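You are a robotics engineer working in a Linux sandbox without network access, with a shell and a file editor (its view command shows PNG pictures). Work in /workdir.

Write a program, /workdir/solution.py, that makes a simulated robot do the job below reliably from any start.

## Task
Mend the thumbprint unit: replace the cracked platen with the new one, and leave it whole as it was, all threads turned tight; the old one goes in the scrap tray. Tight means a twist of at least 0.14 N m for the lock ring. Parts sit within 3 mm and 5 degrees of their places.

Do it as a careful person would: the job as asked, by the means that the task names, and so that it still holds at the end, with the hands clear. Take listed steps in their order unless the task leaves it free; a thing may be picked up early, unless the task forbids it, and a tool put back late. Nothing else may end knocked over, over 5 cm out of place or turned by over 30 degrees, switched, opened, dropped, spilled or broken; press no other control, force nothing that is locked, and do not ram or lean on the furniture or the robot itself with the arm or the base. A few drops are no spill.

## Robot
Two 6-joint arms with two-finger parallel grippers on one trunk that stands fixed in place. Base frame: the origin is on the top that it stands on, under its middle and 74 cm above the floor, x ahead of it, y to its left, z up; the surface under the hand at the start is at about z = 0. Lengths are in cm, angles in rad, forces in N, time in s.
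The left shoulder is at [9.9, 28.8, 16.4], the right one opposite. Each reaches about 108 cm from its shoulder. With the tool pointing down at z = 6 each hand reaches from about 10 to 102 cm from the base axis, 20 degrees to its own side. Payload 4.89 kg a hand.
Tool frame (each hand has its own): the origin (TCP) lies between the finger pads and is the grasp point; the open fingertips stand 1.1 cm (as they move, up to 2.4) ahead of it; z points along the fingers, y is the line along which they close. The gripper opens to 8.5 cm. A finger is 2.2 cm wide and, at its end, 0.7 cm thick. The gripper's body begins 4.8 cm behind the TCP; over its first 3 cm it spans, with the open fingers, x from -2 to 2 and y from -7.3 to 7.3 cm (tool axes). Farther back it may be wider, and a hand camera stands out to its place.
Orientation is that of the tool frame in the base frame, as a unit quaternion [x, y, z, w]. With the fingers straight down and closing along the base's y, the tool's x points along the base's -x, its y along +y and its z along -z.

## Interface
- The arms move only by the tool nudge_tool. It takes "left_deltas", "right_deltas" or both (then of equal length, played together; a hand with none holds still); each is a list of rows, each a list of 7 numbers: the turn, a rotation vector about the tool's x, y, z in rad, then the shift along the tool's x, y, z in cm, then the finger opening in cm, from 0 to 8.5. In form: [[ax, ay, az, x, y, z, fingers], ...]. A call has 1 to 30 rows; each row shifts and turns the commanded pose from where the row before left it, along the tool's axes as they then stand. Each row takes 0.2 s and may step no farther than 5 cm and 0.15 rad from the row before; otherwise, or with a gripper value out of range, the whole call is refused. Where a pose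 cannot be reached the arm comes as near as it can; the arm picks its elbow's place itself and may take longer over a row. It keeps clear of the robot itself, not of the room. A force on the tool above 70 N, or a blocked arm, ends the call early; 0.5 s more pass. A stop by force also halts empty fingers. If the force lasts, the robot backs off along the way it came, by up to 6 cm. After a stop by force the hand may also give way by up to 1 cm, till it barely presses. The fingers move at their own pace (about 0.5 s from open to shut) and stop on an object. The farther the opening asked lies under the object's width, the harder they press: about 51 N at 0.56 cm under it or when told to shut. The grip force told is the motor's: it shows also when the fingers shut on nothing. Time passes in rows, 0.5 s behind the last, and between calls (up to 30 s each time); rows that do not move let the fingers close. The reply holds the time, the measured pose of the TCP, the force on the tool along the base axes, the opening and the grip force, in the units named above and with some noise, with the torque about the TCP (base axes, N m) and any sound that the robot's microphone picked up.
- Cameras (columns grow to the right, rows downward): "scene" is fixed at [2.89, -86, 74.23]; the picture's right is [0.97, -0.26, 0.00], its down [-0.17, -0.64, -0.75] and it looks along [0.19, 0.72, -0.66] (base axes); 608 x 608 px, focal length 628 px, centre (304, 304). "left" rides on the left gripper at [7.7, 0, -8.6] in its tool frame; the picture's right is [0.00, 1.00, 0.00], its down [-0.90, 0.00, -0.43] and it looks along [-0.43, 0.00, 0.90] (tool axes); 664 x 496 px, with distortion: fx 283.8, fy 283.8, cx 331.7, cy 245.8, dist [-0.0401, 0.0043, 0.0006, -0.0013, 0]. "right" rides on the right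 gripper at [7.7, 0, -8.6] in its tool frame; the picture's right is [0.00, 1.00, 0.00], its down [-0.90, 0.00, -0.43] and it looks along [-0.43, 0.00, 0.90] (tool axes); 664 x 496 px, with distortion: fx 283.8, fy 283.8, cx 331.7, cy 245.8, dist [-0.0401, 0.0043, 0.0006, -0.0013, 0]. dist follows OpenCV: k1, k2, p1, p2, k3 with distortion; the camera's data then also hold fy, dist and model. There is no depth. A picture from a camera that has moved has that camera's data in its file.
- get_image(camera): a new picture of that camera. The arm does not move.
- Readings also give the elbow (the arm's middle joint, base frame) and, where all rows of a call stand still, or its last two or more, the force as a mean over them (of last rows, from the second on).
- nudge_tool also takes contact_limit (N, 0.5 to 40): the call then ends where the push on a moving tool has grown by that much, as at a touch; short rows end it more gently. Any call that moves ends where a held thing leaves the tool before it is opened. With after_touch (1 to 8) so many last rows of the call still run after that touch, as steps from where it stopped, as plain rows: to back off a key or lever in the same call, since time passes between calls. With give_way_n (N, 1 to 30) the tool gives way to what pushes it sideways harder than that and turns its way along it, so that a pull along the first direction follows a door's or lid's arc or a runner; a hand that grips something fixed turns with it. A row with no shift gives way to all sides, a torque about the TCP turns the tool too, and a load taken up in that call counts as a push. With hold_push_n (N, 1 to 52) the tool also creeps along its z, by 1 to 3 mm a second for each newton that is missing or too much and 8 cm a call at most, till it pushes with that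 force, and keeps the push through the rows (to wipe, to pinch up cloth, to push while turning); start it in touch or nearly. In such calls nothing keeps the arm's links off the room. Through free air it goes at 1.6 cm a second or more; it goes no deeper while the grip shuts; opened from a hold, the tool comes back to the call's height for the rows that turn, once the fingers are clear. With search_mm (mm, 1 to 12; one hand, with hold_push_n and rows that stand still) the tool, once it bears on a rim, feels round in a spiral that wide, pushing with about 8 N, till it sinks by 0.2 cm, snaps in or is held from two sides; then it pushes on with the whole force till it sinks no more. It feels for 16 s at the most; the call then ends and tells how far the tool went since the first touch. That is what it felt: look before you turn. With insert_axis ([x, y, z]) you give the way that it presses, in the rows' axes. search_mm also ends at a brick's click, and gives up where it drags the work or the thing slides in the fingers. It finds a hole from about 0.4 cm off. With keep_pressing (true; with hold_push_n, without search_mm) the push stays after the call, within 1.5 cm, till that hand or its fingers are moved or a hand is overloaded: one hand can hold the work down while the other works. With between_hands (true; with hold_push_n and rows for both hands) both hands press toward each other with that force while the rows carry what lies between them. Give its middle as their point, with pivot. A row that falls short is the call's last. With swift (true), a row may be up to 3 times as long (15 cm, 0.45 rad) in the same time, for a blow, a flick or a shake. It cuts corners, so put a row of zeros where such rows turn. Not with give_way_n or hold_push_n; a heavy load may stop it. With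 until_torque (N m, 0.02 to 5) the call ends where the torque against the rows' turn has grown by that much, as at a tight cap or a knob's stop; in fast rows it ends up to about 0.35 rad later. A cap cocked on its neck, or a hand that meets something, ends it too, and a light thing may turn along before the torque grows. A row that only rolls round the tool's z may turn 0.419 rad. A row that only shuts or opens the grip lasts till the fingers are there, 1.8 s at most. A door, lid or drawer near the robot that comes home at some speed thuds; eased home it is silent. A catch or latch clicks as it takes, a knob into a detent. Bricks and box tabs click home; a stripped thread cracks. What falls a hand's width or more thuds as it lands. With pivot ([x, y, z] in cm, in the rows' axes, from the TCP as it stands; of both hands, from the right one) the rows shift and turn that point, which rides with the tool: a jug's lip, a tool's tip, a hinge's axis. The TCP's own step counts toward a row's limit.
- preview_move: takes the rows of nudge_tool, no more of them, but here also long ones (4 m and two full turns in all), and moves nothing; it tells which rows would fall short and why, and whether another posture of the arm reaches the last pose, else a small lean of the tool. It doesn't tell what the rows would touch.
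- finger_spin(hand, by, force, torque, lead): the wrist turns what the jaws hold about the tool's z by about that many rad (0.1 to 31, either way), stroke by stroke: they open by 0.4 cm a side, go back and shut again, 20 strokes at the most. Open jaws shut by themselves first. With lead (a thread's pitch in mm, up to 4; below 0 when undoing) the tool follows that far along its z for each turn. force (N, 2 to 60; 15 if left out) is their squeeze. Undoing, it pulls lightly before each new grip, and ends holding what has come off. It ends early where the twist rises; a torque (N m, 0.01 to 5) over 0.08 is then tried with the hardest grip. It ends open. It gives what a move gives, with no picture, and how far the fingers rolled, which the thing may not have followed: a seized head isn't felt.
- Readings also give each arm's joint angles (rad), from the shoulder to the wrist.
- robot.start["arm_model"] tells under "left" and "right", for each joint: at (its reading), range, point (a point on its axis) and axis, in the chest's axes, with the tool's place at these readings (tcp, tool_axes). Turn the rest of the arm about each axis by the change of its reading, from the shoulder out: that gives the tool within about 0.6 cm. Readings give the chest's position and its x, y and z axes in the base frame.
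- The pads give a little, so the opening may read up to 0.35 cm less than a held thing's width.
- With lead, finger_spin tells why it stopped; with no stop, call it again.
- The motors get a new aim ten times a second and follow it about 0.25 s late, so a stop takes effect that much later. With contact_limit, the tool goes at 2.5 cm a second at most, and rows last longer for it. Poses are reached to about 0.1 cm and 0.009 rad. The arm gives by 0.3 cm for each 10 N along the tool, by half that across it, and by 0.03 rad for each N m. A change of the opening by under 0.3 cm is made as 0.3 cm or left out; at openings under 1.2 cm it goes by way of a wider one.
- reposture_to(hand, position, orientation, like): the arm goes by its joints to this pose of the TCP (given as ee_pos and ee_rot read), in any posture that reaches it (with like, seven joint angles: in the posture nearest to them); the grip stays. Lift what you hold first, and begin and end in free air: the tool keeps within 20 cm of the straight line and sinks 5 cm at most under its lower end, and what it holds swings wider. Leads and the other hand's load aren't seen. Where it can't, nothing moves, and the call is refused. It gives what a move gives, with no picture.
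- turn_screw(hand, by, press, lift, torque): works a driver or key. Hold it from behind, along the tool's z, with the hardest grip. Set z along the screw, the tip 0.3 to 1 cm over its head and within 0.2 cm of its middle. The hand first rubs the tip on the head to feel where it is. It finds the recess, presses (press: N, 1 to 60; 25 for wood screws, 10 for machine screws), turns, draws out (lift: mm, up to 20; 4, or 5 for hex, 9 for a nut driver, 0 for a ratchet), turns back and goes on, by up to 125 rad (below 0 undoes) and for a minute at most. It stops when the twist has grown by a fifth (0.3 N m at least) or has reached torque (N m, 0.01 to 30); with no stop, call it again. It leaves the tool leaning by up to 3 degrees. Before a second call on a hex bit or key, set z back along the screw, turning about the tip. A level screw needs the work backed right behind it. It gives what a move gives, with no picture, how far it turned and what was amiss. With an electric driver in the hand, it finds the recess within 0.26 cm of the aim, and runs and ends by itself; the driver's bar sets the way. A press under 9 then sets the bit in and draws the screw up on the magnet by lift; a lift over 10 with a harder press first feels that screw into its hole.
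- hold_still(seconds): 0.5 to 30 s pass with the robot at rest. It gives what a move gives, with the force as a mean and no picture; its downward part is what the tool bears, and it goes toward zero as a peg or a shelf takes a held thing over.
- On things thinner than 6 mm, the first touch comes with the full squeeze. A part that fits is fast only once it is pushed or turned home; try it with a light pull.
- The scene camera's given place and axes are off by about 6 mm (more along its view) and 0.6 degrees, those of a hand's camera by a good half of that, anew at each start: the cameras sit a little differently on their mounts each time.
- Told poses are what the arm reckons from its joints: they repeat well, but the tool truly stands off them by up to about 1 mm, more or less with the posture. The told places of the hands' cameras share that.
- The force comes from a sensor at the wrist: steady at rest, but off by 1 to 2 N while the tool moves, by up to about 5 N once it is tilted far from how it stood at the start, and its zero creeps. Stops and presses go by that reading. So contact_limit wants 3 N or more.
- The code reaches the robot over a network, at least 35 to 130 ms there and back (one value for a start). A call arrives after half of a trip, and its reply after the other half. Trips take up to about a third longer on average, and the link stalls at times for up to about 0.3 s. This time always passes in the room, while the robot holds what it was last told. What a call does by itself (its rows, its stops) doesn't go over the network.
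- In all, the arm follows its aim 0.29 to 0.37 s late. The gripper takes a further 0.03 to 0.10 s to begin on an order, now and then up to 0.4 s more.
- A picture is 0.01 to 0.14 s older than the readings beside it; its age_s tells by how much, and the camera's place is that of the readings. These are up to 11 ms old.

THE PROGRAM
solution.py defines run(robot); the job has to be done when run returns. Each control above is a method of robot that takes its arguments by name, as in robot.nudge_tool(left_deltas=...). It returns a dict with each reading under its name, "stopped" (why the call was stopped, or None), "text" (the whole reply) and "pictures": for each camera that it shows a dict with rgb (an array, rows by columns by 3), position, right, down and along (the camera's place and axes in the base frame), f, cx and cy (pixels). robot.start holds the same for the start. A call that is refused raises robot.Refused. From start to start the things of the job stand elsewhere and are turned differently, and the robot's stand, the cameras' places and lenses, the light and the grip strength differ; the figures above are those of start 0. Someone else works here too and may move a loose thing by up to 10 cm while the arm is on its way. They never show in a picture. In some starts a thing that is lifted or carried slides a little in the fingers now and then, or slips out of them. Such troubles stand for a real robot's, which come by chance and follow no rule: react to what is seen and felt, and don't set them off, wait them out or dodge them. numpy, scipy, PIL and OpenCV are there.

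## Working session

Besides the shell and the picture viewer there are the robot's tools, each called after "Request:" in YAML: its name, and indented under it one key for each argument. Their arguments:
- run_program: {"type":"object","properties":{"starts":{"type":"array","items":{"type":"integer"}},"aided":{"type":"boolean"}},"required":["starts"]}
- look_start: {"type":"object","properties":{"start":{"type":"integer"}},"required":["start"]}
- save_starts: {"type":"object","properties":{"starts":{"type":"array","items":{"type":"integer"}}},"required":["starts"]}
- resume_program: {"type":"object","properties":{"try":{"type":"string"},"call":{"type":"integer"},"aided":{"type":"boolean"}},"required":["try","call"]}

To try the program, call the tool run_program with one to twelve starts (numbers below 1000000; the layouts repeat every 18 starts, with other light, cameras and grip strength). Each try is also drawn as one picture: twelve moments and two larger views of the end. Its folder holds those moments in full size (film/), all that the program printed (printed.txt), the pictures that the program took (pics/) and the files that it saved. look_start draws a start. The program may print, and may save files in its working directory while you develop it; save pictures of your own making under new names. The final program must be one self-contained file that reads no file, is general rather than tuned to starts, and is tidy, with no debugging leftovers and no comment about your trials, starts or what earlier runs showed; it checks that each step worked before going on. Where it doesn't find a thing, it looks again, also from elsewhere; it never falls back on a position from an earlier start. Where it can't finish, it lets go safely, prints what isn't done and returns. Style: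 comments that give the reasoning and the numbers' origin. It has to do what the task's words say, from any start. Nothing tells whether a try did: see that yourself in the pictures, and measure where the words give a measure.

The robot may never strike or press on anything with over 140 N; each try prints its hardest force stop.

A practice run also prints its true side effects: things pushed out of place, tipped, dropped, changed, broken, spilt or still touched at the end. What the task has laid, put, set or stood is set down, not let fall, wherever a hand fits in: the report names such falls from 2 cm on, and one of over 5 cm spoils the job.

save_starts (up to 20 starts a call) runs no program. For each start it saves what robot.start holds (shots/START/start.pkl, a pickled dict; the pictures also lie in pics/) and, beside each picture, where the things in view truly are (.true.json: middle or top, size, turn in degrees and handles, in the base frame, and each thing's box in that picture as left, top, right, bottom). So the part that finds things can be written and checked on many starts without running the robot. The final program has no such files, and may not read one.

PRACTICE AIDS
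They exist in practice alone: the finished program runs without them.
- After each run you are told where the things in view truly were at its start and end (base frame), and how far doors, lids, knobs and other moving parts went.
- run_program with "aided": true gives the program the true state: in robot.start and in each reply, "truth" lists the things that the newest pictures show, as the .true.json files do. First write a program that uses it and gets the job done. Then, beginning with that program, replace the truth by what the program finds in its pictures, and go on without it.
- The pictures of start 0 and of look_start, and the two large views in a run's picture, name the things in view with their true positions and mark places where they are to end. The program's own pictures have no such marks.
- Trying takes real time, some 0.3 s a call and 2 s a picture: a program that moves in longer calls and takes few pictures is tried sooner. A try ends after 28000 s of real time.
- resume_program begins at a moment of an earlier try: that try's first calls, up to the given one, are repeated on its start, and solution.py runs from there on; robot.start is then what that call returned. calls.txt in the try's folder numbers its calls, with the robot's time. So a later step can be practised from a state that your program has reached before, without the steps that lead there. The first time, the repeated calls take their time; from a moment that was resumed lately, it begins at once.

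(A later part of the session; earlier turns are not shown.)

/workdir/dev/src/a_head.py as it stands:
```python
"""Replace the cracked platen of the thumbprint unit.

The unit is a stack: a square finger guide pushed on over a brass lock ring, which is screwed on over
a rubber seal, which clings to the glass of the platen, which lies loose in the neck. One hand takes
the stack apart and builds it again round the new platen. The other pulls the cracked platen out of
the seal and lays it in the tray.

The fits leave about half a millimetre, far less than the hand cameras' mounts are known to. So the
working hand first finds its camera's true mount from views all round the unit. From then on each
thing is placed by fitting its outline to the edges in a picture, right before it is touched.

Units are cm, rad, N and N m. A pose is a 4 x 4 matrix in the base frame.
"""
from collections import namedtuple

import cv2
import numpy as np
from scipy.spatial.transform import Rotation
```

```bash
cd /workdir && cat dev/src/d_job.py
```

```text
# ---------------------------------------------------------------------------------------------------
# The job

HIGH = 34.0     # the TCP's height for looking round: the leaflet, the tallest thing here, stands 27 cm
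CLEAR = 10.2    # things are carried with their foot at this height, 1.3 cm over the whole unit
LEAD = 0.15 / (2 * np.pi)  # the ring's travel for each rad; its thread has a pitch of 1.5 mm
MAST = np.array([[x, y, 10.0] for x in range(-10, 7, 2) for y in (-3, 3)] + [[x, 0, 60.0] for x in (-6, -3, 0)])


class Job:
    def __init__(self, robot):
        readings = dict(robot.start)
        self.hands = [Hand(robot, side, readings) for side in ('right', 'left')]
        self.hand, self.helper = self.hands
        self.table = Table()
        self.at = {}  # the poses of the unit, the tray and the parts that stand on the table
        self.stack = [OLD, SEAL, RING, GUIDE]  # what is in the unit, from the bottom up
        self.tall = np.zeros((0, 3))

    # ----- Knowing the table

    def survey(self):
        """Find the unit, the tray and the new platen, and map the table."""
        for hand in self.hands:
            hand.go(shifted(hand.pose, (HIGH + 2 - hand.pose[2, 3]) * Z))
        # The hand that is farther out on its own side moves first, and so makes room for the other.
        order = sorted(self.hands, key=lambda hand: hand.outward * hand.pose[1, 3])
        things = {WHOLE.name: WHOLE, TRAY.name: TRAY, NEW.name: NEW}
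        seen = {name: [] for name in things}
        for x, y, turn in ((32, 16, 0), (20, 16, 0), (16, 12, 1.2), (26, 30, 0), (18, 14, -1.2), (42, 18, 0)):
            for hand in order:
                hand.go(tool_at((x, hand.outward * y, HIGH), -hand.outward * turn))
            for hand in order:
                view = hand.look()
                self.table.add(view)
                for name, thing in things.items():
                    seen[name] += sightings(view, thing, view.hidden())
            self.at = {name: pose for name in things for pose in agreed(seen[name])}
            if len(self.at) == len(things) and x < 30:
                break
        else:
            raise Trouble('not found: ' + ', '.join(name for name in things if name not in self.at))
        self.map_tall()
        side = self.at[UNIT.name][1, 3] + self.at[NEW.name][1, 3]
        self.hand, self.helper = self.hands if side < 10 else self.hands[::-1]
        self.stand_by(self.helper)

    def map_tall(self):
        """Take whatever else covers the table to be as tall as the leaflet."""
        known = [(pose[:3, 3], RADIUS[name] + 2) for name, pose in self.at.items()]
        strange = self.table.strange(known + [(hand.base, 13) for hand in self.hands] + [(-2 * X, 10)])
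        edge = strange & (cv2.erode(strange.astype(np.uint8), np.ones((3, 3))) == 0)
        self.tall = self.table.CELLS[edge] + 27 * Z

    def stand_by(self, hand):
        hand.go(shifted(hand.pose, max(0, HIGH - 6 - hand.pose[2, 3]) * Z), tool_at((28, hand.outward * 30, HIGH + 2), 0))

    def obstacles(self, but=None):
        """Columns (x, y, top) along the outlines of all that stands on the table."""
        columns = [self.tall, MAST]
        for name, pose in self.at.items():
            if name != but:
                columns.append(moved(pose, COLUMNS[name]))
        return np.concatenate(columns)

    def crowding(self, tool, opening, columns):
        """How much the hand at this pose intrudes on a margin of 3 cm round the obstacles."""
        fingers = [[0, side * (opening / 2 + 0.4), tip_ahead(opening) - 1.0, 1.1] for side in (-1, 1)]
        balls = np.r_[HAND_BALLS, fingers]
        apart = moved(tool, balls[:, :3])[:, None] - columns
        apart[..., 2] = np.maximum(apart[..., 2], 0)
        room = np.linalg.norm(apart, axis=2).min(axis=1) - balls[:, 3]
        return np.sum(np.maximum(3 - room, 0) ** 2)

    def free_spot(self):
        """A spot of bare table near the unit with room for the open hand, and in easy reach of it."""
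        cells = self.table.CELLS
        room = cv2.distanceTransform(self.table.bare.astype(np.uint8), cv2.DIST_L2, 5)
        for name, pose in self.at.items():
            room = np.minimum(room, np.linalg.norm(cells - pose[:3, 3], axis=-1) - RADIUS[name])
        for columns, margin in ((self.tall, 4), (MAST, 3)):
            for column in columns:
                room = np.minimum(room, np.linalg.norm(cells[..., :2] - column[:2], axis=-1) - margin)
        # The upright hand cannot come down within 23 cm of its arm's base.
        easy = abs(np.linalg.norm(cells - self.hand.base, axis=-1) - 48) < 20
        merit = np.minimum(room, 8) - 0.2 * np.linalg.norm(cells - self.at[UNIT.name][:3, 3], axis=-1)
        merit[~easy | (room < 4.5)] = -np.inf
        if merit.max() == -np.inf:
            raise Trouble('no free spot on the table')
        return cells[np.unravel_index(merit.argmax(), merit.shape)]

    # ----- Moving about

    def travel(self, hand, target):
        """Go up, across and down to a pose, turning where there is most room for the camera to swing."""
        start = hand.pose
        below = start[2, 3] - hand.load[2, 3] + (1.8 if hand.held is SEAL and OLD not in self.stack else 0) if hand.held else 2.5
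        start, end = (shifted(tool, max(0, CLEAR + below - tool[2, 3]) * Z) for tool in (start, target))
        if np.linalg.norm((start - end)[:2, 3]) < 1.5 and abs(hand.heading(start) - hand.heading(end)) < 0.2:
            return hand.go(target)
        first, last, columns = hand.heading(start), hand.heading(end), self.obstacles()
        ways = [[start, end]]
        for share in (0, 0.5, 1):
            place = start[:3, 3] + share * (end - start)[:3, 3]
            if max(abs(heading - hand.middle(place)) for heading in (first, last)) < WRIST:
                ways.append([start, shifted(start, place - start[:3, 3]), shifted(end, place - end[:3, 3]), end])
        way = min(ways, key=lambda way: round(max(self.crowding(tool, hand.reads('finger_gap'), columns)
                                                  for leg in zip(way, way[1:]) for tool in hand.path(*leg))))
        return hand.go(*way, target)

    def best(self, hand, tools, opening, but=None):
        """Of these poses the one in reach with most room, and then with least turning."""
        columns, now = self.obstacles(but), hand.heading(hand.pose)
        tools = [tool for tool in tools if hand.can_head(heading_of(tool), tool[:3, 3])]
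        tools.sort(key=lambda tool: self.crowding(tool, opening, columns) + 0.2 * abs(hand.heading(tool) - now))
        for tool in tools[:8]:
            if hand.reaches(shifted(hand.pose, max(0, 16 - hand.pose[2, 3]) * Z), shifted(tool, 10 * Z), shifted(tool, -0.5 * Z)):
                return tool
        return None

    # ----- Seeing the unit and the held part

    def calibrate(self):
        """Fit the camera's mount and the unit's pose together, to views from four sides and two heights."""
        hand = self.hand
        for _ in range(3):
            place = self.at[UNIT.name][:3, 3]
            self.travel(hand, tool_at(place + 24 * Z, hand.middle(place)))
            view = hand.look()
            found = sightings(view, WHOLE, view.hidden())
            if found:
                self.at[UNIT.name] = found[0][1]
                if np.linalg.norm(found[0][1][:3, 3] - place) < 2:
                    break
        place = self.at[UNIT.name][:3, 3]
        views = []
        for turn, z in ((-2.3, 19), (-2.3, 13), (-0.8, 13), (0.8, 13), (2.3, 13), (2.3, 19), (0.8, 19)):
            hand.go(tool_at(place + z * Z, hand.middle(place) + turn))
            hand.rest(1)
            views.append(hand.look())
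        pose, share = fit(views, [view.hidden() for view in views], WHOLE.shapes, self.at[UNIT.name],
                          standing(UNIT), hand.mount, (20, 14, 9, 5, 3, 2, 1.5))
        note('calibrated', hand.mount, share)
        if share < 0.7:
            raise Trouble('the views of the unit do not agree')
        self.at[UNIT.name] = pose
        for view in views:
            self.table.add(view)
        self.map_tall()

    def see_unit(self, view, *hiding):
        """Measure the unit again, for it stands loose and every push can shift it."""
        pose = self.at[UNIT.name]
        top = block(5.6, 5.6, 5, 9) if GUIDE in self.stack else drum(4.6, 5, 9)
        mask = view.hidden(moved(pose, top), *hiding)
        pose, share = fit([view], [mask], UNIT.shapes, pose, standing(UNIT))
        if share < 0.75:
            guess = coarse(view, UNIT.shapes, [turned(pose, turn) for turn in np.arange(-0.3, 0.31, 0.04)], grid(1.8, 0.12), mask)
            pose, share = max((pose, share), fit([view], [mask], UNIT.shapes, guess, standing(UNIT)), key=lambda one: one[1])
        note('unit', pose[:2, 3], np.degrees(yaw_of(pose)), share)
        if share < 0.5:
            raise Trouble('the unit is not where it was')
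        self.at[UNIT.name] = pose
        return pose

    def see_held(self, view):
        """Measure how the held part sits in the fingers; returns its pose."""
        hand, thing, mask = self.hand, self.hand.held, view.hidden()
        expected = view.tool @ hand.grasp
        twist = 0.02 if thing.period else 0
        pose, share = fit([view], [mask], thing.shapes, expected, [0.3, 0.1, 0, 0, 0, twist])
        guess = coarse(view, thing.shapes, [expected @ pose_of(turn=tilt * Y) for tilt in np.arange(-0.3, 0.31, 0.1)],
                       grid(1.4, 0.1, expected[:3, 0], expected[:3, 2]), mask)
        slid, more = fit([view], [mask], thing.shapes, guess, [0.5, 0.1, 0.5, 0, 0.2, twist])
        note('held', thing.name, (np.linalg.inv(expected) @ pose)[:3, 3], share, '| free', (np.linalg.inv(expected) @ slid)[:3, 3],
             np.degrees(lean_of(np.linalg.inv(expected) @ slid)), more)
        if more > share + 0.15:
            pose = slid
        hand.grasp = np.linalg.inv(view.tool) @ pose
        return pose

    # ----- Taking parts and setting them down

    def close_on(self, thing, pose):
        hand = self.hand
        hand.fingers(thing.width - 0.4 if thing is SEAL else 0)
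        if not hand.grips(thing) or abs(hand.reads('finger_gap') - thing.width) > 0.4:
            hand.fingers(opening_for(thing))
            raise Trouble(f'the fingers missed the {thing.name}')
        # The fingers centre it and square it up; its x is taken along the heading from here on.
        hand.held = thing
        hand.grasp = np.linalg.inv(hand.pose) @ pose_of(pose[:3, 3], heading_of(hand.pose) * Z)
        hand.grasp[1, 3] = 0
        self.see_held(hand.look())

    def grips_for(self, thing, pose, pitch=0.0):
        """The tool's poses for taking an upright part from all sides."""
        headings = yaw_of(pose) + np.arange(0, 2 * np.pi, thing.period or np.pi / 8)
        # A pitched hand turns about its pads' ends, and stays as high at their lower corner.
        pad = pose[:3, 3] + (thing.grip - 2.0 + 1.1 * np.sin(abs(pitch))) * Z
        return [tool_at(pad, heading, pitch) @ pose_of(-2.0 * Z) for heading in headings]

    def reach_into_unit(self, thing, heading=None):
        """Bring the open fingers round the unit's topmost part and close them."""
        hand = self.hand
        seat = shifted(self.at[UNIT.name], thing.seat * Z)
        tool = self.best(hand, self.grips_for(thing, seat), opening_for(thing)) if heading is None else \
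            tool_at(seat[:3, 3] + thing.grip * Z, heading)
        if tool is None:
            raise Trouble('the unit is out of reach')
        hand.opening = opening_for(thing)
        self.travel(hand, shifted(tool, (13 - tool[2, 3]) * Z))
        before = self.at[UNIT.name]
        tool = self.see_unit(hand.look()) @ np.linalg.inv(before) @ tool
        hand.go(shifted(tool, (11.6 - tool[2, 3]) * Z))
        if hand.feel(tool[:3, 3] - hand.pose[:3, 3], 6, 0.4):
            raise Trouble(f'the fingers met something beside the {thing.name}')
        hand.settle(tool)
        self.close_on(thing, shifted(self.at[UNIT.name], thing.seat * Z))

    def fetch(self, thing):
        """Pick a part up from the table, looking at it on the way in case it has been moved."""
        hand, opening = self.hand, opening_for(thing)
        hand.opening = opening
        for _ in range(4):
            pose = self.at[thing.name]
            tool = next((tool for pitch in (0, 0.25, -0.25, 0.5, -0.5)
                         for tool in [self.best(hand, self.grips_for(thing, pose, pitch), opening, thing.name)]
                         if tool is not None), None)
            if tool is None:
                raise Trouble(f'the {thing.name} is out of reach')
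            self.travel(hand, shifted(tool, 11 * Z))
            view = hand.look()
            found = [seen for _, seen in sightings(view, thing, view.hidden())]
            note('fetch', thing.name, pose[:3, 3], [seen[:2, 3] for seen in found])
            if not found:
                raise Trouble(f'the {thing.name} is not where it was')
            seen = min(found, key=lambda seen: np.linalg.norm((seen - pose)[:3, 3]))
            self.at[thing.name] = seen = alike(thing, seen, pose)
            if np.linalg.norm((seen - pose)[:3, 3]) > 1.5:
                continue
            tool = seen @ np.linalg.inv(pose) @ tool
            hand.go(shifted(tool, (thing.height - thing.grip + 3.4) * Z))
            view = hand.look()
            near, share = fit([view], [view.hidden()], thing.shapes, seen, standing(thing), reaches=(8, 5, 3, 2, 1.5))
            note('near', near[:2, 3], share)
            if share < 0.45:
                continue
            tool = near @ np.linalg.inv(seen) @ tool
            hand.go(shifted(tool, (thing.height - thing.grip + 2.8) * Z))
            if hand.feel(tool[:3, 3] - hand.pose[:3, 3], 5, 0.3):
                hand.go(shifted(hand.pose, 6 * Z))
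                continue
            hand.settle(tool)
            self.close_on(thing, near)
            self.taken_from = self.at.pop(thing.name)
            return
        raise Trouble(f'could not pick up the {thing.name}')

    def holding(self, hand, place, yaws):
        """The tool's poses that stand the held part upright at a place."""
        return [pose_of(place, yaw * Z) @ np.linalg.inv(hand.grasp) for yaw in yaws]

    def park(self):
        """Stand the held part on a free spot of the table."""
        hand, thing = self.hand, self.hand.held
        spot = self.free_spot()
        tool = self.best(hand, self.holding(hand, spot, heading_of(hand.pose) + np.arange(0, 2 * np.pi, np.pi / 8)), opening_for(thing))
        if tool is None:
            raise Trouble('the free spot is out of reach')
        self.travel(hand, shifted(tool, 2.5 * Z))
        pose = self.see_held(hand.look())
        hand.go(*self.holding(hand, spot + 0.6 * Z, [yaw_of(pose)]))
        if not hand.feel(-1.6 * Z, 3.5, 0.12):
            raise Trouble(f'found no table under the {thing.name}')
        note('parked', thing.name, hand.load[:3, 3])
        self.at[thing.name] = pose_of(hand.load[:3, 3] * [1, 1, 0], yaw_of(hand.load) * Z)
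        hand.release(opening_for(thing))
        hand.go(shifted(hand.pose, 6 * Z))

    # ----- Taking the unit apart

    def lift_off(self):
        """Draw the held part straight up, slowly till it is clear of the stack."""
        hand = self.hand
        for k in range(8):
            hand.play([[0, 0, 0, 0, 0, -0.1], np.zeros(6)])
            note('lift', hand.pose[2, 3], hand.reads('force'))
        hand.go(shifted(hand.pose, (CLEAR - hand.load[2, 3]) * Z), step=0.6)
        self.stack.remove(hand.held)

    def remove_guide(self):
        self.reach_into_unit(GUIDE)
        self.guide_turn = yaw_of(self.hand.load) - yaw_of(self.at[UNIT.name])
        self.lift_off()
        self.park()

    def stroke_start(self, sense):
        place = self.at[UNIT.name][:3, 3]
        return self.hand.middle(place) - sense * 2.5

    def regrip_ring(self, heading):
        """Open, roll back to this heading and take the ring again, centred on the unit as it now stands."""
        hand = self.hand
        foot = hand.load[2, 3]
        hand.release(opening_for(RING))
        turn = heading - hand.heading(hand.pose)
        count = int(abs(turn) / 0.4) + 1
        hand.play([[0, 0, -turn / count, 0, 0, 0]] * count + [np.zeros(6)])
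        pose = shifted(self.see_unit(hand.look()), foot * Z)
        hand.settle(tool_at(pose[:3, 3] + RING.grip * Z, heading))
        self.close_on(RING, pose)

    def remove_ring(self):
        hand = self.hand
        self.reach_into_unit(RING, self.stroke_start(1))
        for k in range(6):
            hand.play([[0, 0, -0.05, 0, 0, -0.05 * LEAD], np.zeros(6)])
            note('undo', hand.reads('moment'), hand.reads('force'))
        for stroke in range(8):
            count = int((self.stroke_start(-1) - hand.heading(hand.pose)) / 0.25)
            hand.play([[0, 0, -0.25, 0, 0, -0.25 * LEAD]] * count + [np.zeros(6)])
            note('stroke', hand.load[:3, 3], hand.reads('moment'), hand.reads('force'))
            level = hand.pose
            if not hand.feel(0.5 * Z, 5, 0.1):
                break
            hand.settle(level)
            self.regrip_ring(self.stroke_start(1))
        else:
            raise Trouble('the lock ring does not come off')
        self.lift_off()
        self.park()

    def remove_seal(self):
        hand = self.hand
        self.reach_into_unit(SEAL)
        hand.fingers(0)
        for k in range(5):
            hand.play([[0, 0, 0, 0, 0, -0.1], np.zeros(6)])
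            note('lift', hand.pose[2, 3], hand.reads('force'))
        hand.go(shifted(hand.pose, 4 * Z), step=0.6)
        self.stack.remove(SEAL)
        view = hand.look()
        pose = self.see_held(view) @ pose_of((OLD.seat - SEAL.seat) * Z)
        note('old', coloured(view, OLD._replace(shapes=[rim(1.8, 3.2)]), pose, view.hidden()))
        self.stack.remove(OLD)
        self.part_them()
        self.scrap(self.helper)
        self.stand_by(self.helper)
        self.park()

    def part_them(self):
        """Pull the cracked platen out of the held seal with the other hand.

        The hands meet at a right angle, each pitched 45 degrees toward the other: the helper takes the
        platen's foot from the side, and the working hand draws the seal off along its fingers.
        """
        hand, helper = self.hand, self.helper
        across = -hand.outward * np.pi / 2
        meet = np.array([28, -3 * hand.outward, 17.0])
        self.travel(hand, tool_at(meet, across))
        hand.go(tool_at(meet, across, np.pi / 4))
        self.see_held(hand.look())
        seal = hand.load
        # The 2.2 cm wide fingers pass 4 mm beyond the seal, their pads' middle on the platen's axis.
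        tool = tool_at(moved(seal, -1.5 * Z), -across, np.pi / 4) @ pose_of(-1.3 * Z)
        helper.opening = 5
        back = tool @ pose_of(-9 * Z)
        helper.go(shifted(turned(tool_at(back[:3, 3], 0), 0), 8 * Z), back)
        helper.go(tool @ pose_of(-3.5 * Z))
        if helper.feel(tool[:3, 3] - helper.pose[:3, 3], 6, 0.4):
            raise Trouble('the hands met')
        helper.settle(tool)
        helper.fingers(0)
        if not helper.grips(OLD):
            raise Trouble('the helper missed the cracked platen')
        helper.held, helper.grasp = OLD, np.linalg.inv(helper.pose) @ seal @ pose_of((OLD.seat - SEAL.seat) * Z)
        for k in range(8):
            hand.play([[0, 0, 0, 0, 0, -0.1]] * 2 + [np.zeros(6)])
            note('part', hand.reads('force'), helper.reads('force'), helper.reads('finger_gap'))
        hand.go(hand.pose @ pose_of(-4 * Z), step=0.6)
        hand.go(tool_at(hand.pose[:3, 3] + [0, 9 * hand.outward, 0], across))

    def scrap(self, hand):
        """Lay the held cracked platen in the middle of the tray."""
        place = self.at[TRAY.name][:3, 3]
        heading = hand.heading(hand.pose)
        hand.go(tool_at(hand.pose[:3, 3], heading))
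        self.travel(hand, tool_at(place + 15 * Z, heading))
        view = hand.look()
        found = sightings(view, TRAY, view.hidden(cloud_of(OLD, hand.load)))
        note('tray', place, [(share, pose[:2, 3]) for share, pose in found])
        if found:
            self.at[TRAY.name] = found[0][1]
            place = found[0][1][:3, 3]
        self.travel(hand, tool_at(place + 4.5 * Z, heading))
        if not hand.feel(-2.5 * Z, 3.5, 0.15):
            raise Trouble('found no tray under the cracked platen')
        note('scrapped', hand.pose[:3, 3])
        hand.release(4.2)
        hand.go(shifted(hand.pose, 8 * Z))
        hand.look()

    # ----- Putting it together

    def line_up(self, foot, yaw):
        """Hold the part upright on the unit's axis with its foot at this height, measuring both at once."""
        hand = self.hand
        for _ in range(4):
            view = hand.look()
            held = self.see_held(view)
            unit = self.see_unit(view, cloud_of(hand.held, held))
            goal = pose_of(unit[:3, 3] + foot * Z, (yaw_of(unit) + yaw) * Z)
            note('line', (goal - held)[:3, 3])
            near = np.linalg.norm((goal - held)[:3, 3]) < 0.1
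            hand.settle(goal @ np.linalg.inv(hand.grasp))
            if near:
                return

    def bring(self, mouth, yaws):
        """Carry the held part to the unit, and line it up just over the height where it meets the stack."""
        hand, unit = self.hand, self.at[UNIT.name]
        tool = self.best(hand, self.holding(hand, unit[:3, 3] + mouth * Z, yaws), hand.held.width)
        if tool is None:
            raise Trouble('the unit is out of reach')
        self.travel(hand, shifted(tool, (CLEAR - mouth) * Z))
        self.line_up(mouth + 0.4, yaw_of(tool @ hand.grasp) - yaw_of(unit))

    def lower(self, foot, limit=4):
        """Lower the held part till it touches or its foot is at this height; returns the foot's height."""
        hand = self.hand
        hand.feel((foot - hand.load[2, 3]) * Z, limit, 0.12)
        note('lowered', hand.held.name, hand.load[:3, 3], hand.reads('force'))
        return hand.load[2, 3]

    def leave(self):
        hand, thing = self.hand, self.hand.held
        hand.release(opening_for(thing))
        self.stack.append(thing)
        hand.go(shifted(hand.pose, (13 - hand.pose[2, 3]) * Z), step=1.5)
        view = hand.look()
        unit = self.see_unit(view)
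        pose, share = fit([view], [view.hidden()], thing.shapes, shifted(unit, thing.seat * Z), [0.2, 0.2, 0.3, 0.1, 0.1, 0.05 * bool(thing.period)])
        note('left', thing.name, (np.linalg.inv(unit) @ pose)[:3, 3], np.degrees(lean_of(pose)), share)

    def fit_platen(self):
        self.fetch(NEW)
        if lean_of(self.hand.pose @ DOWN) > 0.1:
            self.park()
            self.fetch(NEW)
        self.bring(6.3, np.arange(0, 2 * np.pi, np.pi / 8))
        self.lower(NEW.seat - 0.4)
        self.leave()

    def fit_seal(self):
        hand = self.hand
        self.fetch(SEAL)
        self.bring(8.7, np.arange(0, 2 * np.pi, np.pi / 8))
        self.lower(SEAL.seat - 0.3)
        for k in range(10):
            hand.play([[0, 0, 0, 0, 0, 0.15], np.zeros(6)])
            note('push', hand.load[:3, 3], hand.reads('force'))
            if hand.reads('force')[2] > 22:
                break
        self.leave()

    def fit_ring(self):
        hand = self.hand
        self.fetch(RING)
        self.bring(8.7, [self.stroke_start(-1)])
        self.lower(RING.seat)
        for stroke in range(8):
            hand.rest(3, hold_push_n=5)
            count = int((hand.heading(hand.pose) - self.stroke_start(1)) / 0.15)
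            stopped = hand.play([[0, 0, 0.15, 0, 0, 0.15 * LEAD]] * count, until_torque=0.15)
            note('screw', count, hand.load[:3, 3], hand.reads('moment'), hand.reads('force'), stopped)
            if stopped:
                break
            self.regrip_ring(self.stroke_start(-1))
        else:
            raise Trouble('the lock ring does not get tight')
        self.regrip_ring(hand.middle(hand.pose[:3, 3]) + 0.5)
        hand.rest(3, hold_push_n=10)
        for k in range(16):
            hand.play([[0, 0, 0.04, 0, 0, 0], np.zeros(6), np.zeros(6)])
            note('tighten', hand.heading(hand.pose), hand.reads('moment'), hand.reads('force'))
            if abs(hand.reads('moment')[2]) > 0.27:
                break
        self.leave()

    def fit_guide(self):
        hand = self.hand
        self.fetch(GUIDE)
        turn = yaw_of(hand.load) - yaw_of(self.taken_from)
        self.bring(8.7, yaw_of(self.at[UNIT.name]) + self.guide_turn + turn + np.array([0.0]))
        self.lower(GUIDE.seat - 0.3)
        for k in range(10):
            hand.play([[0, 0, 0, 0, 0, 0.12], np.zeros(6)])
            note('push', hand.load[:3, 3], hand.reads('force'))
            if hand.reads('force')[2] > 22:
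                break
        self.leave()


RADIUS = {UNIT.name: 8.9, TRAY.name: 8.2, GUIDE.name: 3.9, RING.name: 2.2, SEAL.name: 1.7, NEW.name: 1.4, OLD.name: 1.4}
COLUMNS = {thing.name: np.concatenate([shape.points[::max(1, len(shape.points) // 24)] for shape in thing.shapes])
           for thing in (RING, SEAL, NEW, OLD)}
for _thing, _boxes in ((UNIT, ((13, 12, 1.5), (8, 8, 5))), (TRAY, ((13, 10, 2.8),)), (GUIDE, ((5.5, 5.5, 3.85),))):
    COLUMNS[_thing.name] = np.concatenate([grid(0.5, 0.125) * [length, width, 0] + top * Z for length, width, top in _boxes])


def opening_for(thing):
    return thing.width + 1.7


def alike(thing, pose, to):
    """Of the poses in which a thing looks like this, the one whose yaw is nearest to another's."""
    turn = yaw_of(pose) - yaw_of(to)
    return turned(pose, (wrapped(turn, thing.period) if thing.period else 0) - turn)


def agreed(found):
    """The best of the sightings that another view bears out, in a list that is empty if there is none.

    A picture of a thing on the leaflet seems to stand elsewhere from each viewpoint.
    """
    support = [sum(share for share, other in found if np.linalg.norm((other - pose)[:3, 3]) < 2) + 0.1 * own for own, pose in found]
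    return [found[np.argmax(support)][1]] if found and max(support) > 1.25 else []


def run(robot):
    job = Job(robot)
    for step in (job.survey, job.calibrate, job.remove_guide, job.remove_ring, job.remove_seal,
                 job.fit_platen, job.fit_seal, job.fit_ring, job.fit_guide):
        note('STEP', step.__name__)
        step()
    job.stand_by(job.hand)
```

```bash
cd /workdir && cat runs/011_start0/log.txt | cut -c1-260 | tail -40; sed -n 35,60p runs/011_start0/calls.txt | cut -c1-260; ls runs/011_start0
```

```text
  37.9 c25   v008 r [15.55 -0.17 12.98] 1.82 unit15.6,0.4,0.0/y-126 plat24.9,-15.1,0.0 ring15.6,0.4,5.6 guid15.6,0.4,5.0/y-126 old15.6,0.4,5.5 tray22.0,29.0,0.0
  42.0 c28   v009 r [15.56 -0.15 12.95] 3.34 unit15.6,0.4,0.0/y-126 plat24.9,-15.1,0.0 seal15.6,0.4,7.3 ring15.6,0.4,5.6 guid15.6,0.4,5.0/y-126 old15.6,0.4,5.5 tray22.0,29.0,0.0
  44.6 c31   v010 r [15.62 -0.23 19.09] 3.33 unit15.6,0.4,0.0/y-126 plat24.9,-15.1,0.0 ring15.6,0.4,5.6 guid15.6,0.4,5.0/y-126 old15.6,0.4,5.5 tray22.0,29.0,0.0
  48.7 c34   v011 r [15.59 -0.14 18.98] 1.83 unit15.6,0.4,0.0/y-126 plat24.9,-15.1,0.0 ring15.6,0.4,5.6 guid15.6,0.4,5.0/y-126 old15.6,0.4,5.5 tray22.0,29.0,0.0
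  48.7 c34 calibrated [ 0.18  0.14  0.7  -0.01  0.    0.  ] 0.89
  48.7 c34 STEP remove_guide
  51.6 c37   v012 r [15.61  0.53 12.95] 2.5 unit15.6,0.4,0.0/y-126 plat24.9,-15.1,0.0 ring15.6,0.4,5.6 guid15.6,0.4,5.0/y-126 old15.6,0.4,5.5 tray22.0,29.0,0.0
  51.6 c37 unit [15.64  0.49] 53.64 1.0
  62.7 c46   v013 r [15.62  0.44  8.26] 2.51 unit15.6,0.4,0.0/y-126 plat24.9,-15.1,0.0 ring15.6,0.4,5.6 guid15.6,0.4,5.0/y-126 old15.6,0.4,5.5 tray22.0,29.0,0.0
  62.7 c46 held finger guide [0.02 0.01 0.  ] 0.98 | free [-0.01  0.01  0.04] 0.51 0.88
  64.1 c47 lift 8.26 [-0.2  0.   1.2]
  65.2 c48 lift 8.26 [ 0.2  0.4 -1.7]
  66.3 c49 lift 8.26 [ 0.4  0.5 -4.9]
  67.5 c50 lift 8.26 [ 0.2  0.2 -8.8]
  68.6 c51 lift 8.26 [  0.6   0.6 -11.9]
  69.7 c52 lift 8.26 [  0.5   1.1 -15.5]
  70.8 c53 lift 8.29 [  0.2  -0.1 -17.3]
  71.9 c54 lift 8.45 [ -0.4  -0.1 -18.2]
  78.8 c59    STOP stopped in row 4 (right hand): the force on the tool passed its limit at 86 N (the readings are from after the stop); the commanded pose is now the measured one
  78.8 c59    SOUND pop
  80.3 c59 CRASH Traceback (most recent call last):
  File "solution.py", line 1122, in run
    try: _run(_Spy(robot))
         ~~~~^^^^^^^^^^^^^
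  File "solution.py", line 1081, in run
    step()
    ~~~~^^
  File "solution.py", line 841, in remove_guide
    self.park()
    ~~~~~~~~~^^
  File "solution.py", line 816, in park
    self.travel(hand, shifted(tool, 2.5 * Z))
    ~~~~~~~~~~~^^^^^^^^^^^^^^^^^^^^^^^^^^^^^^
  File "solution.py", line 654, in travel
    return hand.go(*way, target)
           ~~~~~~~^^^^^^^^^^^^^^
  File "solution.py", line 515, in go
    raise Trouble(f'the {self.side} hand could not get to {np.round(targets[-1][:3, 3])}')
<run_path>.Trouble: the right hand could not get to [27. 13.  6.]

35 49.1 s preview_move
36 51.6 s nudge_tool
37 51.6 s get_image
38 52.8 s nudge_tool
39 55.3 s nudge_tool
40 56.4 s nudge_tool
41 57.5 s nudge_tool
42 58.6 s nudge_tool
43 59.8 s nudge_tool
44 60.9 s nudge_tool
45 62.7 s nudge_tool
46 62.7 s get_image
47 64.1 s nudge_tool
48 65.2 s nudge_tool
49 66.3 s nudge_tool
50 67.5 s nudge_tool
51 68.6 s nudge_tool
52 69.7 s nudge_tool
53 70.8 s nudge_tool
54 71.9 s nudge_tool
55 74.6 s nudge_tool
56 75.8 s nudge_tool
57 75.9 s preview_move
58 78.8 s nudge_tool
59 80.3 s nudge_tool
calls.txt
film
film.png
log.txt
pics
printed.txt
solution.py
v000.pkl
v001.pkl
v002.pkl
v003.pkl
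v004.pkl
v005.pkl
v006.pkl
v007.pkl
v008.pkl
v009.pkl
v010.pkl
v011.pkl
v012.pkl
v013.pkl
```

```bash
cd /workdir && cat > dev/x1.py <<'EOF'

def run(robot):
    def show(tag, r):
        print(tag, np.round(r['right_ee_pos'], 2), np.round(r['right_force'], 1), r['right_finger_gap'], r['right_finger_force'], r.get('stopped'), [r[k] for k in r if 'sound' in k])
    r = robot.nudge_tool(right_deltas=[[0,0,0,0,0,0,5.25]]*2); show('grip', r)
    for k in range(9):
        r = robot.nudge_tool(right_deltas=[[0,0,0,0,0,-0.1,5.25],[0,0,0,0,0,0,5.25]]); show('lift', r)
    g = robot.get_image(camera='right')
    for t in g.get('truth') or []: print(t)
    for k in range(9):
        r = robot.nudge_tool(right_deltas=[[0,0,0,0,0,0.1,5.25],[0,0,0,0,0,0,5.25]]); show('down', r)
EOF
cat dev/src/a_head.py dev/x1.py > solution.py
```

```text
(no output)
```

Request:
resume_program:
  try: "011_start0"
  call: 44
  aided: true

```text
start 0: the program ran to its end; ended at 83 s after 20 calls; force stops 0; side effects: tr guide is still touched; picture: runs/012_start0/film.png
truly, at the start (base frame, cm): thumbprint unit middle [15.6, 0.4, 3.2], turned -126.0 degrees; platen middle [24.9, -15.1, 1.6], turned -26.0 degrees; finger guide middle [15.6, 0.4, 6.9], turned -126.0 degrees; cracked platen middle [15.6, 0.4, 7.1], turned -126.0 degrees; scrap tray top [22.0, 29.0, 0.4], turned -90.0 degrees; leaflet middle [50.8, -33.1, 13.3], turned -89.0 degrees
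truly, at the end (base frame, cm): thumbprint unit middle [15.7, 0.4, 3.2], turned -126.0 degrees; platen middle [24.9, -15.1, 1.6], turned -26.0 degrees; lock ring middle [15.7, 0.4, 7.0], turned -126.0 degrees; finger guide middle [15.7, 0.4, 6.9], turned -126.0 degrees; cracked platen middle [15.7, 0.4, 7.1], turned -126.0 degrees; scrap tray top [22.0, 29.0, 0.4], turned -90.0 degrees; scrap tray middle [22.0, 29.0, 1.4], turned -90.0 degrees
grip [15.63  0.49  8.26] [ 0.2 -0.2  1.8] 5.49 18.0 None []
lift [15.63  0.49  8.26] [-0.1 -0.3  1.4] 5.49 17.1 None []
lift [15.63  0.49  8.27] [ 0.   0.3 -1.8] 5.49 17.6 None []
lift [15.63  0.49  8.27] [ 0.4  0.4 -5.4] 5.49 18.3 None []
lift [15.63  0.49  8.27] [ 0.5  0.6 -8.7] 5.49 18.2 None []
lift [15.63  0.49  8.27] [  0.5   0.7 -11.7] 5.49 17.7 None []
lift [15.63  0.49  8.27] [  0.8   0.6 -15.6] 5.49 18.4 None []
lift [15.62  0.46  8.3 ] [  0.   -0.4 -17.5] 5.49 17.9 None []
lift [15.59  0.42  8.47] [ -0.1  -0.2 -17.6] 5.49 17.6 None []
lift [15.58  0.4   8.5 ] [  0.2  -0.8 -17.7] 5.49 17.3 None []
{'name': 'thumbprint unit', 'centre': [15.6, 0.4, 3.4], 'size': [13.0, 12.0, 6.3], 'yaw': -126.0, 'tilt': 0, 'foot_top_z': [0.2, 6.5]}
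{'name': 'platen', 'centre': [24.9, -15.1, 1.6], 'size': [2.8, 2.8, 3.2], 'yaw': -26.0, 'tilt': 0, 'foot_top_z': [0.0, 3.2]}
{'name': 'lock ring', 'centre': [15.6, 0.4, 7.2], 'size': [4.4, 4.4, 2.8], 'yaw': -126.0, 'tilt': 0, 'foot_top_z': [5.8, 8.7]}
{'name': 'finger guide', 'centre': [15.6, 0.4, 7.2], 'size': [5.5, 5.5, 3.8], 'yaw': -126.0, 'tilt': 0, 'foot_top_z': [5.3, 9.1]}
{'name': 'cracked platen', 'centre': [15.6, 0.4, 7.3], 'size': [2.8, 2.8, 3.2], 'yaw': -126.0, 'tilt': 0, 'foot_top_z': [5.7, 8.9]}
{'name': 'scrap tray', 'top': [22.0, 29.0, 0.4], 'size': [12.0, 9.0], 'yaw': -90.0}
{'name': 'scrap tray', 'centre': [22.0, 29.0, 1.4], 'size': [13.0, 10.0, 2.8], 'yaw': -90.0, 'tilt': 0, 'foot_top_z': [0.0, 2.8]}
down [15.58  0.41  8.5 ] [  0.   -0.4 -18.2] 5.49 17.3 None []
down [15.66  0.34  8.34] [ -0.7  -0.7 -17.6] 5.49 17.6 None []
down [15.7   0.43  8.26] [  0.   -0.3 -16. ] 5.49 17.8 None []
down [15.7   0.43  8.26] [ -0.2  -0.2 -12.4] 5.49 17.3 None []
down [15.7   0.43  8.26] [-0.3 -0.4 -8.9] 5.49 17.3 None []
down [15.7   0.43  8.26] [-0.4 -0.8 -5.3] 5.49 17.5 None []
down [15.7   0.43  8.26] [-0.6 -0.6 -2.1] 5.49 17.4 None []
down [15.7   0.43  8.26] [-0.3 -1.3  1.3] 5.49 18.0 None []
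down [15.7   0.43  8.26] [-0.8 -1.1  4.3] 5.49 18.2 None []
```

```bash
cd /workdir && ls runs/005_start1 && cut -c1-220 runs/005_start1/printed.txt | head -90; sed -n 1,200p runs/005_start1/solution.py | tail -80
```

```text
calls.txt
film
film.png
guide0.pkl
guide1.pkl
guide2.pkl
guide3.pkl
guide4.pkl
my_guide0.png
my_guide1.png
my_guide2.png
my_guide3.png
my_guide4.png
my_ring0.png
my_ring1.png
my_ring2.png
my_spin0.png
my_spin1.png
my_spin2.png
my_spin3.png
my_spin4.png
my_spin5.png
pics
printed.txt
ring0.pkl
ring1.pkl
ring2.pkl
solution.py
spin0.pkl
spin1.pkl
spin2.pkl
spin3.pkl
spin4.pkl
spin5.pkl
  stopped: stopped in row 13 (right hand): the force on the tool changed by as much as was asked; the commanded pose now lies on the row's line, as far along as the tool got
touch 8.5 t 9.5 [23.99, -21.94, 1.12] [-0.491, 0.871, 0.0, 0.001] F [0.4, 0.4, 1.0] M [-0.01, 0.0, 0.02] gap 8.51 0.2 q [0.319, -0.192, 0.0, 2.756, 2.566, 1.571, -0.709] stopped in row 13 (right hand): the force on the t
  stopped: stopped in row 8 (right hand): the force on the tool changed by as much as was asked; the commanded pose now lies on the row's line, as far along as the tool got
touch 5.5 t 14.1 [24.07, -21.96, 2.04] [-0.492, 0.871, 0.0, 0.0] F [0.3, 0.1, 0.9] M [0.0, 0.01, 0.0] gap 5.47 0.1 q [0.318, -0.236, 0.0, 2.74, 2.505, 1.571, -0.71] stopped in row 8 (right hand): the force on the tool ch
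  stopped: stopped in row 7 (right hand): the force on the tool changed by as much as was asked; the commanded pose now lies on the row's line, as far along as the tool got
touch 4.4 t 18.6 [24.03, -22.03, 2.23] [-0.492, 0.871, 0.0, 0.0] F [-0.1, 0.0, 0.4] M [-0.02, -0.02, -0.01] gap 4.42 0.1 q [0.314, -0.25, 0.0, 2.738, 2.491, 1.571, -0.714] stopped in row 7 (right hand): the force on the 
  stopped: stopped in row 6 (right hand): the force on the tool changed by as much as was asked; the commanded pose now lies on the row's line, as far along as the tool got
touch 3.0 t 22.9 [23.95, -22.01, 2.39] [-0.495, 0.869, 0.0, 0.0] F [0.2, -0.3, 0.4] M [0.04, -0.01, -0.01] gap 3.01 0.1 q [0.318, -0.257, 0.0, 2.737, 2.478, 1.571, -0.719] stopped in row 6 (right hand): the force on the 
  stopped: stopped in row 6 (right hand): the force on the tool changed by as much as was asked; the commanded pose now lies on the row's line, as far along as the tool got
touch 0 t 26.5 [24.02, -22.0, 2.41] [-0.492, 0.871, 0.0, 0.0] F [0.0, 0.1, 0.7] M [-0.02, 0.01, -0.01] gap 0.0 32.6 q [0.316, -0.257, 0.0, 2.735, 2.477, 1.571, -0.712] stopped in row 6 (right hand): the force on the tool
 t 33.5 [23.95, -4.51, 8.26] [-0.495, 0.869, 0.001, 0.0] F [0.3, 0.5, 0.2] M [-0.06, 0.03, 0.0] gap 8.51 0.0 q [0.794, 0.009, 0.0, 2.302, 2.311, 1.569, -0.243] None
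grip t 35.5 [23.91, -4.51, 8.29] [-0.495, 0.869, 0.0, 0.0] F [1.0, -0.4, 0.6] M [0.0, 0.1, 0.01] gap 5.47 19.7 q [0.796, 0.009, 0.0, 2.3, 2.309, 1.571, -0.241] None
lift t 36.7 [23.91, -4.51, 8.29] [-0.495, 0.869, 0.0, 0.0] F [1.9, -0.3, -0.1] M [0.19, 0.49, -0.07] gap 5.47 19.3 q [0.798, 0.009, 0.0, 2.3, 2.309, 1.571, -0.239] None
lift t 37.6 [23.91, -4.51, 8.29] [-0.495, 0.869, 0.0, -0.001] F [0.6, 0.3, -3.6] M [0.15, 0.17, -0.01] gap 5.47 19.4 q [0.798, 0.009, 0.0, 2.3, 2.309, 1.571, -0.239] None
lift t 38.5 [23.92, -4.49, 8.59] [-0.495, 0.869, -0.002, 0.001] F [0.1, -0.5, -0.6] M [0.07, 0.0, -0.01] gap 5.47 19.7 q [0.799, 0.003, 0.0, 2.297, 2.302, 1.574, -0.237] None
lift t 39.4 [23.92, -4.48, 8.65] [-0.495, 0.869, -0.002, 0.001] F [0.0, -0.1, -0.5] M [0.01, -0.01, -0.01] gap 5.47 19.6 q [0.798, 0.002, 0.0, 2.297, 2.299, 1.574, -0.237] None
lift t 40.3 [23.92, -4.48, 8.75] [-0.495, 0.869, -0.002, 0.001] F [0.3, -0.1, -0.3] M [0.03, 0.03, -0.01] gap 5.47 19.7 q [0.798, 0.0, 0.0, 2.295, 2.295, 1.574, -0.237] None
lift t 41.2 [23.93, -4.49, 8.92] [-0.495, 0.869, -0.002, 0.001] F [0.1, -0.2, -0.4] M [0.03, -0.01, -0.02] gap 5.47 19.6 q [0.798, -0.003, 0.0, 2.293, 2.29, 1.574, -0.237] None
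lift t 42.1 [23.95, -4.49, 9.02] [-0.495, 0.869, -0.002, 0.001] F [0.0, -0.4, -0.6] M [0.05, -0.02, -0.02] gap 5.47 20.4 q [0.798, -0.005, 0.0, 2.292, 2.286, 1.574, -0.237] None
lift t 43.0 [23.95, -4.49, 9.1] [-0.495, 0.869, -0.002, 0.001] F [0.1, -0.2, -0.5] M [0.03, -0.01, 0.0] gap 5.47 19.6 q [0.798, -0.007, 0.0, 2.29, 2.283, 1.574, -0.237] None
 t 44.9 [24.01, -4.55, 15.02] [-0.492, 0.871, 0.001, -0.002] F [0.6, -0.5, -0.5] M [0.07, 0.07, -0.01] gap 5.47 19.3 q [0.792, -0.11, 0.0, 2.197, 2.084, 1.567, -0.236] None
  stopped: stopped in row 7 (right hand): the force on the tool changed by as much as was asked; the commanded pose now lies on the row's line, as far along as the tool got
down t 50.1 [24.0, -22.03, 3.21] [-0.492, 0.87, 0.0, 0.001] F [0.3, -0.1, 0.7] M [0.0, -0.02, 0.01] gap 5.47 19.3 q [0.314, -0.297, 0.0, 2.724, 2.429, 1.569, -0.714] stopped in row 7 (right hand): the force on the tool c
[{'name': 'thumbprint unit', 'centre': [24.0, -4.5, 3.2], 'size': [13.0, 12.0, 6.3], 'yaw': -31.0, 'tilt': 0, 'foot_top_z': [0.0, 6.3]}, {'name': 'platen', 'centre': [35.2, -17.4, 1.6], 'size': [2.8, 2.8, 3.2], 'yaw': -2
time: 92.4
left_ee_pos: [53.12, 18.27, 27.72]
left_ee_rot: [0.0, 1.0, -0.001, 0.002]
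left_force: [0.3, -0.2, 0.0]
left_mean force: [0.04, -0.03, 0.04]
left_moment: [0.03, 0.05, -0.01]
left_finger_gap: 8.51
left_finger_force: 0.1
left_joint angles: [0.209, 0.056, 0.0, 1.693, 1.752, 1.571, 0.209]
left_elbow: [8.2, 40.78, 58.8]
right_ee_pos: [23.92, -4.49, 8.66]
right_ee_rot: [0.825, -0.565, -0.004, -0.001]
right_force: [0.4, 0.0, 0.3]
right_mean force: [0.29, 0.04, 0.13]
right_moment: [0.0, 0.03, 0.02]
right_finger_gap: 6.66
right_finger_force: 0.0
right_joint angles: [0.792, 0.0, 0.0, 2.297, 2.297, 1.564, -1.148]
right_elbow: [5.51, -41.48, 58.9]
chest position: [0.02, 0.0, 16.39]
chest axes: [[1.0, 0.0, 0.0], [0.0, 1.0, 0.0], [0.0, 0.0, 1.0]]
fingers rolled: -3.002
strokes: 4
spin t 92.4 [23.92, -4.49, 8.66] [0.825, -0.565, -0.004, -0.001] F [0.4, 0.0, 0.3] M [0.0, 0.03, 0.02] gap 6.66 0.0 q [0.792, 0.0, 0.0, 2.297, 2.297, 1.564, -1.148] None
[{'name': 'lock ring', 'centre': [23.9, -4.5, 7.1], 'size': [4.4, 4.4, 2.8], 'yaw': 142.0, 'tilt': 0, 'foot_top_z': [5.7, 8.5]}]
time: 112.2
left_ee_pos: [53.12, 18.27, 27.72]
left_ee_rot: [0.0, 1.0, -0.001, 0.002]
left_force: [-0.2, 0.0, -0.1]
left_mean force: [0.01, -0.05, 0.0]
left_moment: [0.01, -0.03, -0.02]
left_finger_gap: 8.51
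left_finger_force: 0.1
left_joint angles: [0.209, 0.056, 0.0, 1.693, 1.752, 1.571, 0.209]
left_elbow: [8.2, 40.78, 58.8]
right_ee_pos: [23.85, -4.51, 8.78]
right_ee_rot: [0.989, -0.145, -0.003, 0.005]
right_force: [0.4, -0.3, -0.1]
right_mean force: [0.21, -0.33, -0.05]
right_moment: [0.04, 0.03, -0.01]
right_finger_gap: 6.66
right_finger_force: 0.0
right_joint angles: [0.798, 0.002, 0.0, 2.288, 2.279, 1.571, -2.054]
right_elbow: [5.61, -41.39, 58.91]
chest position: [0.02, 0.0, 16.39]
chest axes: [[1.0, 0.0, 0.0], [0.0, 1.0, 0.0], [0.0, 0.0, 1.0]]
fingers rolled: -3.002
strokes: 3
spin t 112.2 [23.85, -4.51, 8.78] [0.989, -0.145, -0.003, 0.005] F [0.4, -0.3, -0.1] M [0.04, 0.03, -0.01] gap 6.66 0.0 q [0.798, 0.002, 0.0, 2.288, 2.279, 1.571, -2.054] None
[{'name': 'lock ring', 'centre': [23.9, -4.5, 7.2], 'size': [4.4, 4.4, 2.8], 'yaw': -46.0, 'tilt': 0, 'foot_top_z': [5.7, 8.6]}]
time: 141.1
left_ee_pos: [53.12, 18.27, 27.72]
left_ee_rot: [0.0, 1.0, -0.001, 0.002]
left_force: [-0.4, -0.3, -0.2]
left_mean force: [-0.13, 0.01, -0.13]
left_moment: [0.05, -0.06, -0.02]
left_finger_gap: 8.51
left_finger_force: 0.1
left_joint angles: [0.209, 0.056, 0.0, 1.693, 1.752, 1.571, 0.209]
left_elbow: [8.2, 40.78, 58.8]
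right_ee_pos: [23.82, -4.54, 8.83]
right_ee_rot: [0.977, -0.215, -0.001, 0.009]
right_force: [0.4, -0.5, 0.3]
right_mean force: [0.23, -0.52, 0.25]
right_moment: [0.07, 0.02, 0.0]
right_finger_gap: 6.66
    """tool pointing down; camera looks toward heading yaw; pitch tips the fingers toward that heading"""
    return Rot.from_euler('z', yaw).as_matrix() @ Rot.from_euler('y', -pitch).as_matrix() @ np.diag([-1., 1, -1])

class Bot:
    def __init__(s, robot):
        s.r = robot; s.last = robot.start; s.n = 0
        s.grip = {h: min(8.5, s.last[h + '_finger_gap']) for h in ('left', 'right')}
    def pose(s, h):
        return np.array(s.last[h + '_ee_pos'], float), Rot.from_quat(s.last[h + '_ee_rot']).as_matrix()
    def rows(s, h, p, R, grip=None, step=4.0, turn=0.14, start=None):
        p0, R0 = start if start is not None else s.pose(h)
        g = s.grip[h] if grip is None else grip
        rv = Rot.from_matrix(R0.T @ R).as_rotvec()
        n = max(1, int(np.ceil(max(np.linalg.norm(np.array(p) - p0) / step, np.linalg.norm(rv) / turn))))
        out = []; Rk = R0
        for k in range(n):
            out.append([*map(float, rv / n), *map(float, Rk.T @ (np.array(p) - p0) / n), float(g)])
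            Rk = Rk @ Rot.from_rotvec(rv / n).as_matrix()
        return out
    def play(s, h, rows, **kw):
        for i in range(0, len(rows), 30):
            s.last = s.r.nudge_tool(**{h + '_deltas': rows[i:i + 30]}, **kw)
            s.grip[h] = rows[i:i + 30][-1][6]
            if s.last['stopped']:
                print('  stopped:', s.last['stopped']); break
        return s.last
    def go(s, h, p, R=None, grip=None, step=4.0, turn=0.14, **kw):
        if R is None: R = s.pose(h)[1]
        return s.play(h, s.rows(h, p, R, grip, step, turn), **kw)
    def fingers(s, h, g):
        return s.play(h, [[0, 0, 0, 0, 0, 0, g]])
    def show(s, h, tag=''):
        l = s.last
        print(tag, 't', l['time'], l[h + '_ee_pos'], l[h + '_ee_rot'], 'F', l[h + '_force'], 'M', l[h + '_moment'], 'gap', l[h + '_finger_gap'], l[h + '_finger_force'], 'q', l[h + '_joint angles'], l['stopped'])
    def snap(s, cam, name):
        got = s.r.get_image(camera=cam)
        pic = dict(got['pictures'][cam])
        pic['truth'] = got.get('truth'); s.seen = got
        pic['reply'] = {k: v for k, v in s.last.items() if k != 'pictures'}
        pickle.dump(pic, open(f'{name}.pkl', 'wb'))
        cv2.imwrite(f'my_{name}.png', pic['rgb'][:, :, ::-1])
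        return pic
    def truth(s, name, reply=None):
        for t in (reply or s.r.start).get('truth', []):
            if t['name'] == name: return t

def cam_pose(cam_pos, R):
    return np.array(cam_pos, float) - R @ np.array([7.7, 0, -8.6])
def run(robot):
    b = Bot(robot)
    h = 'right'
    t = b.truth('finger guide'); u = np.array(t['centre']); yaw = (t['yaw'] - 10) % 90 + 10
    R = down(np.radians(yaw))
    b.go(h, [35, -20, 35], down(0))
    # fingertip reach at several openings
    b.go(h, [24, -22, 12], R)
    for g in (8.5, 5.5, 4.4, 3.0, 0):
        b.go(h, [24, -22, 3.2], R, grip=g); b.fingers(h, g)
        b.go(h, [24, -22, 0.0], R, step=0.2, contact_limit=4); b.show(h, f'touch {g}')
    b.go(h, [24, -22, 15], R, grip=8.5)
    b.go(h, [u[0], u[1], 15], R); b.go(h, [u[0], u[1], 13], R); b.snap(h, 'guide0')
    b.go(h, [u[0], u[1], 8.3], R, step=1); b.go(h, [u[0], u[1], 8.3], R); b.show(h); b.snap(h, 'guide1')
    b.fingers(h, 5.0); b.show(h, 'grip'); b.snap(h, 'guide2')
    for k in range(8):
        b.play(h, [[0, 0, 0, 0, 0, -0.1, 5.0]]); b.show(h, 'lift')
    b.go(h, [u[0], u[1], 15], R, step=1); b.show(h); b.snap(h, 'guide3')
    b.go(h, [24, -22, 15], R); b.go(h, [24, -22, 4.2], R)
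    b.go(h, [24, -22, 2.5], R, step=0.2, contact_limit=4); b.show(h, 'down')
    b.fingers(h, 7.5); b.go(h, [24, -22, 9], R); b.snap(h, 'guide4')
    b.go(h, [24, -22, 15], R, grip=8.5)
    b.go(h, [u[0], u[1], 13], R); b.snap(h, 'ring0')
    print(b.seen['truth'])
    b.go(h, [u[0], u[1], 10], down(np.radians(yaw), 0.6)); b.snap(h, 'ring1')
    b.go(h, [u[0], u[1], 13], R)
    b.go(h, [u[0], u[1], 8.6], R, step=1, grip=6); b.go(h, [u[0], u[1], 8.6], R); b.snap(h, 'ring2')
    for k in range(6):
        b.last = robot.finger_spin(hand=h, by=-3.0, force=30, lead=-2.0); print(b.last['text']); b.show(h, 'spin')
        b.snap(h, f'spin{k}')
        print([t for t in b.seen['truth'] if 'ring' in t['name']])
        if b.last[h + '_finger_force'] > 5: break
```

```bash
cd /workdir && cat > dev/x1.py <<'EOF'

def run(robot):
    def show(tag, r):
        print(tag, np.round(r['right_ee_pos'], 2), np.round(r['right_force'], 1), np.round(r['right_moment'], 2), r['right_finger_gap'], r['right_finger_force'], r.get('stopped'), [r[k] for k in r if 'sound' in k])
    def do(tag, row):
        r = robot.nudge_tool(right_deltas=[row + [0], [0,0,0,0,0,0,0]]); show(tag, r)
    do('grip', [0]*6)
    do('lift', [0,0,0,0,0,-0.45])
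    for ax in (0, 1):
        for d in (0.01, 0.01, 0.01, -0.04, -0.01, -0.01, 0.03):
            row = [0.0]*6; row[ax] = d
            do(f'rock{ax} {d}', row)
    g = robot.get_image(camera='right')
    for t in g.get('truth') or []:
        if t['name'] in ('thumbprint unit', 'finger guide'): print(t)
EOF
cat dev/src/a_head.py dev/x1.py > solution.py
```

```text
(no output)
```

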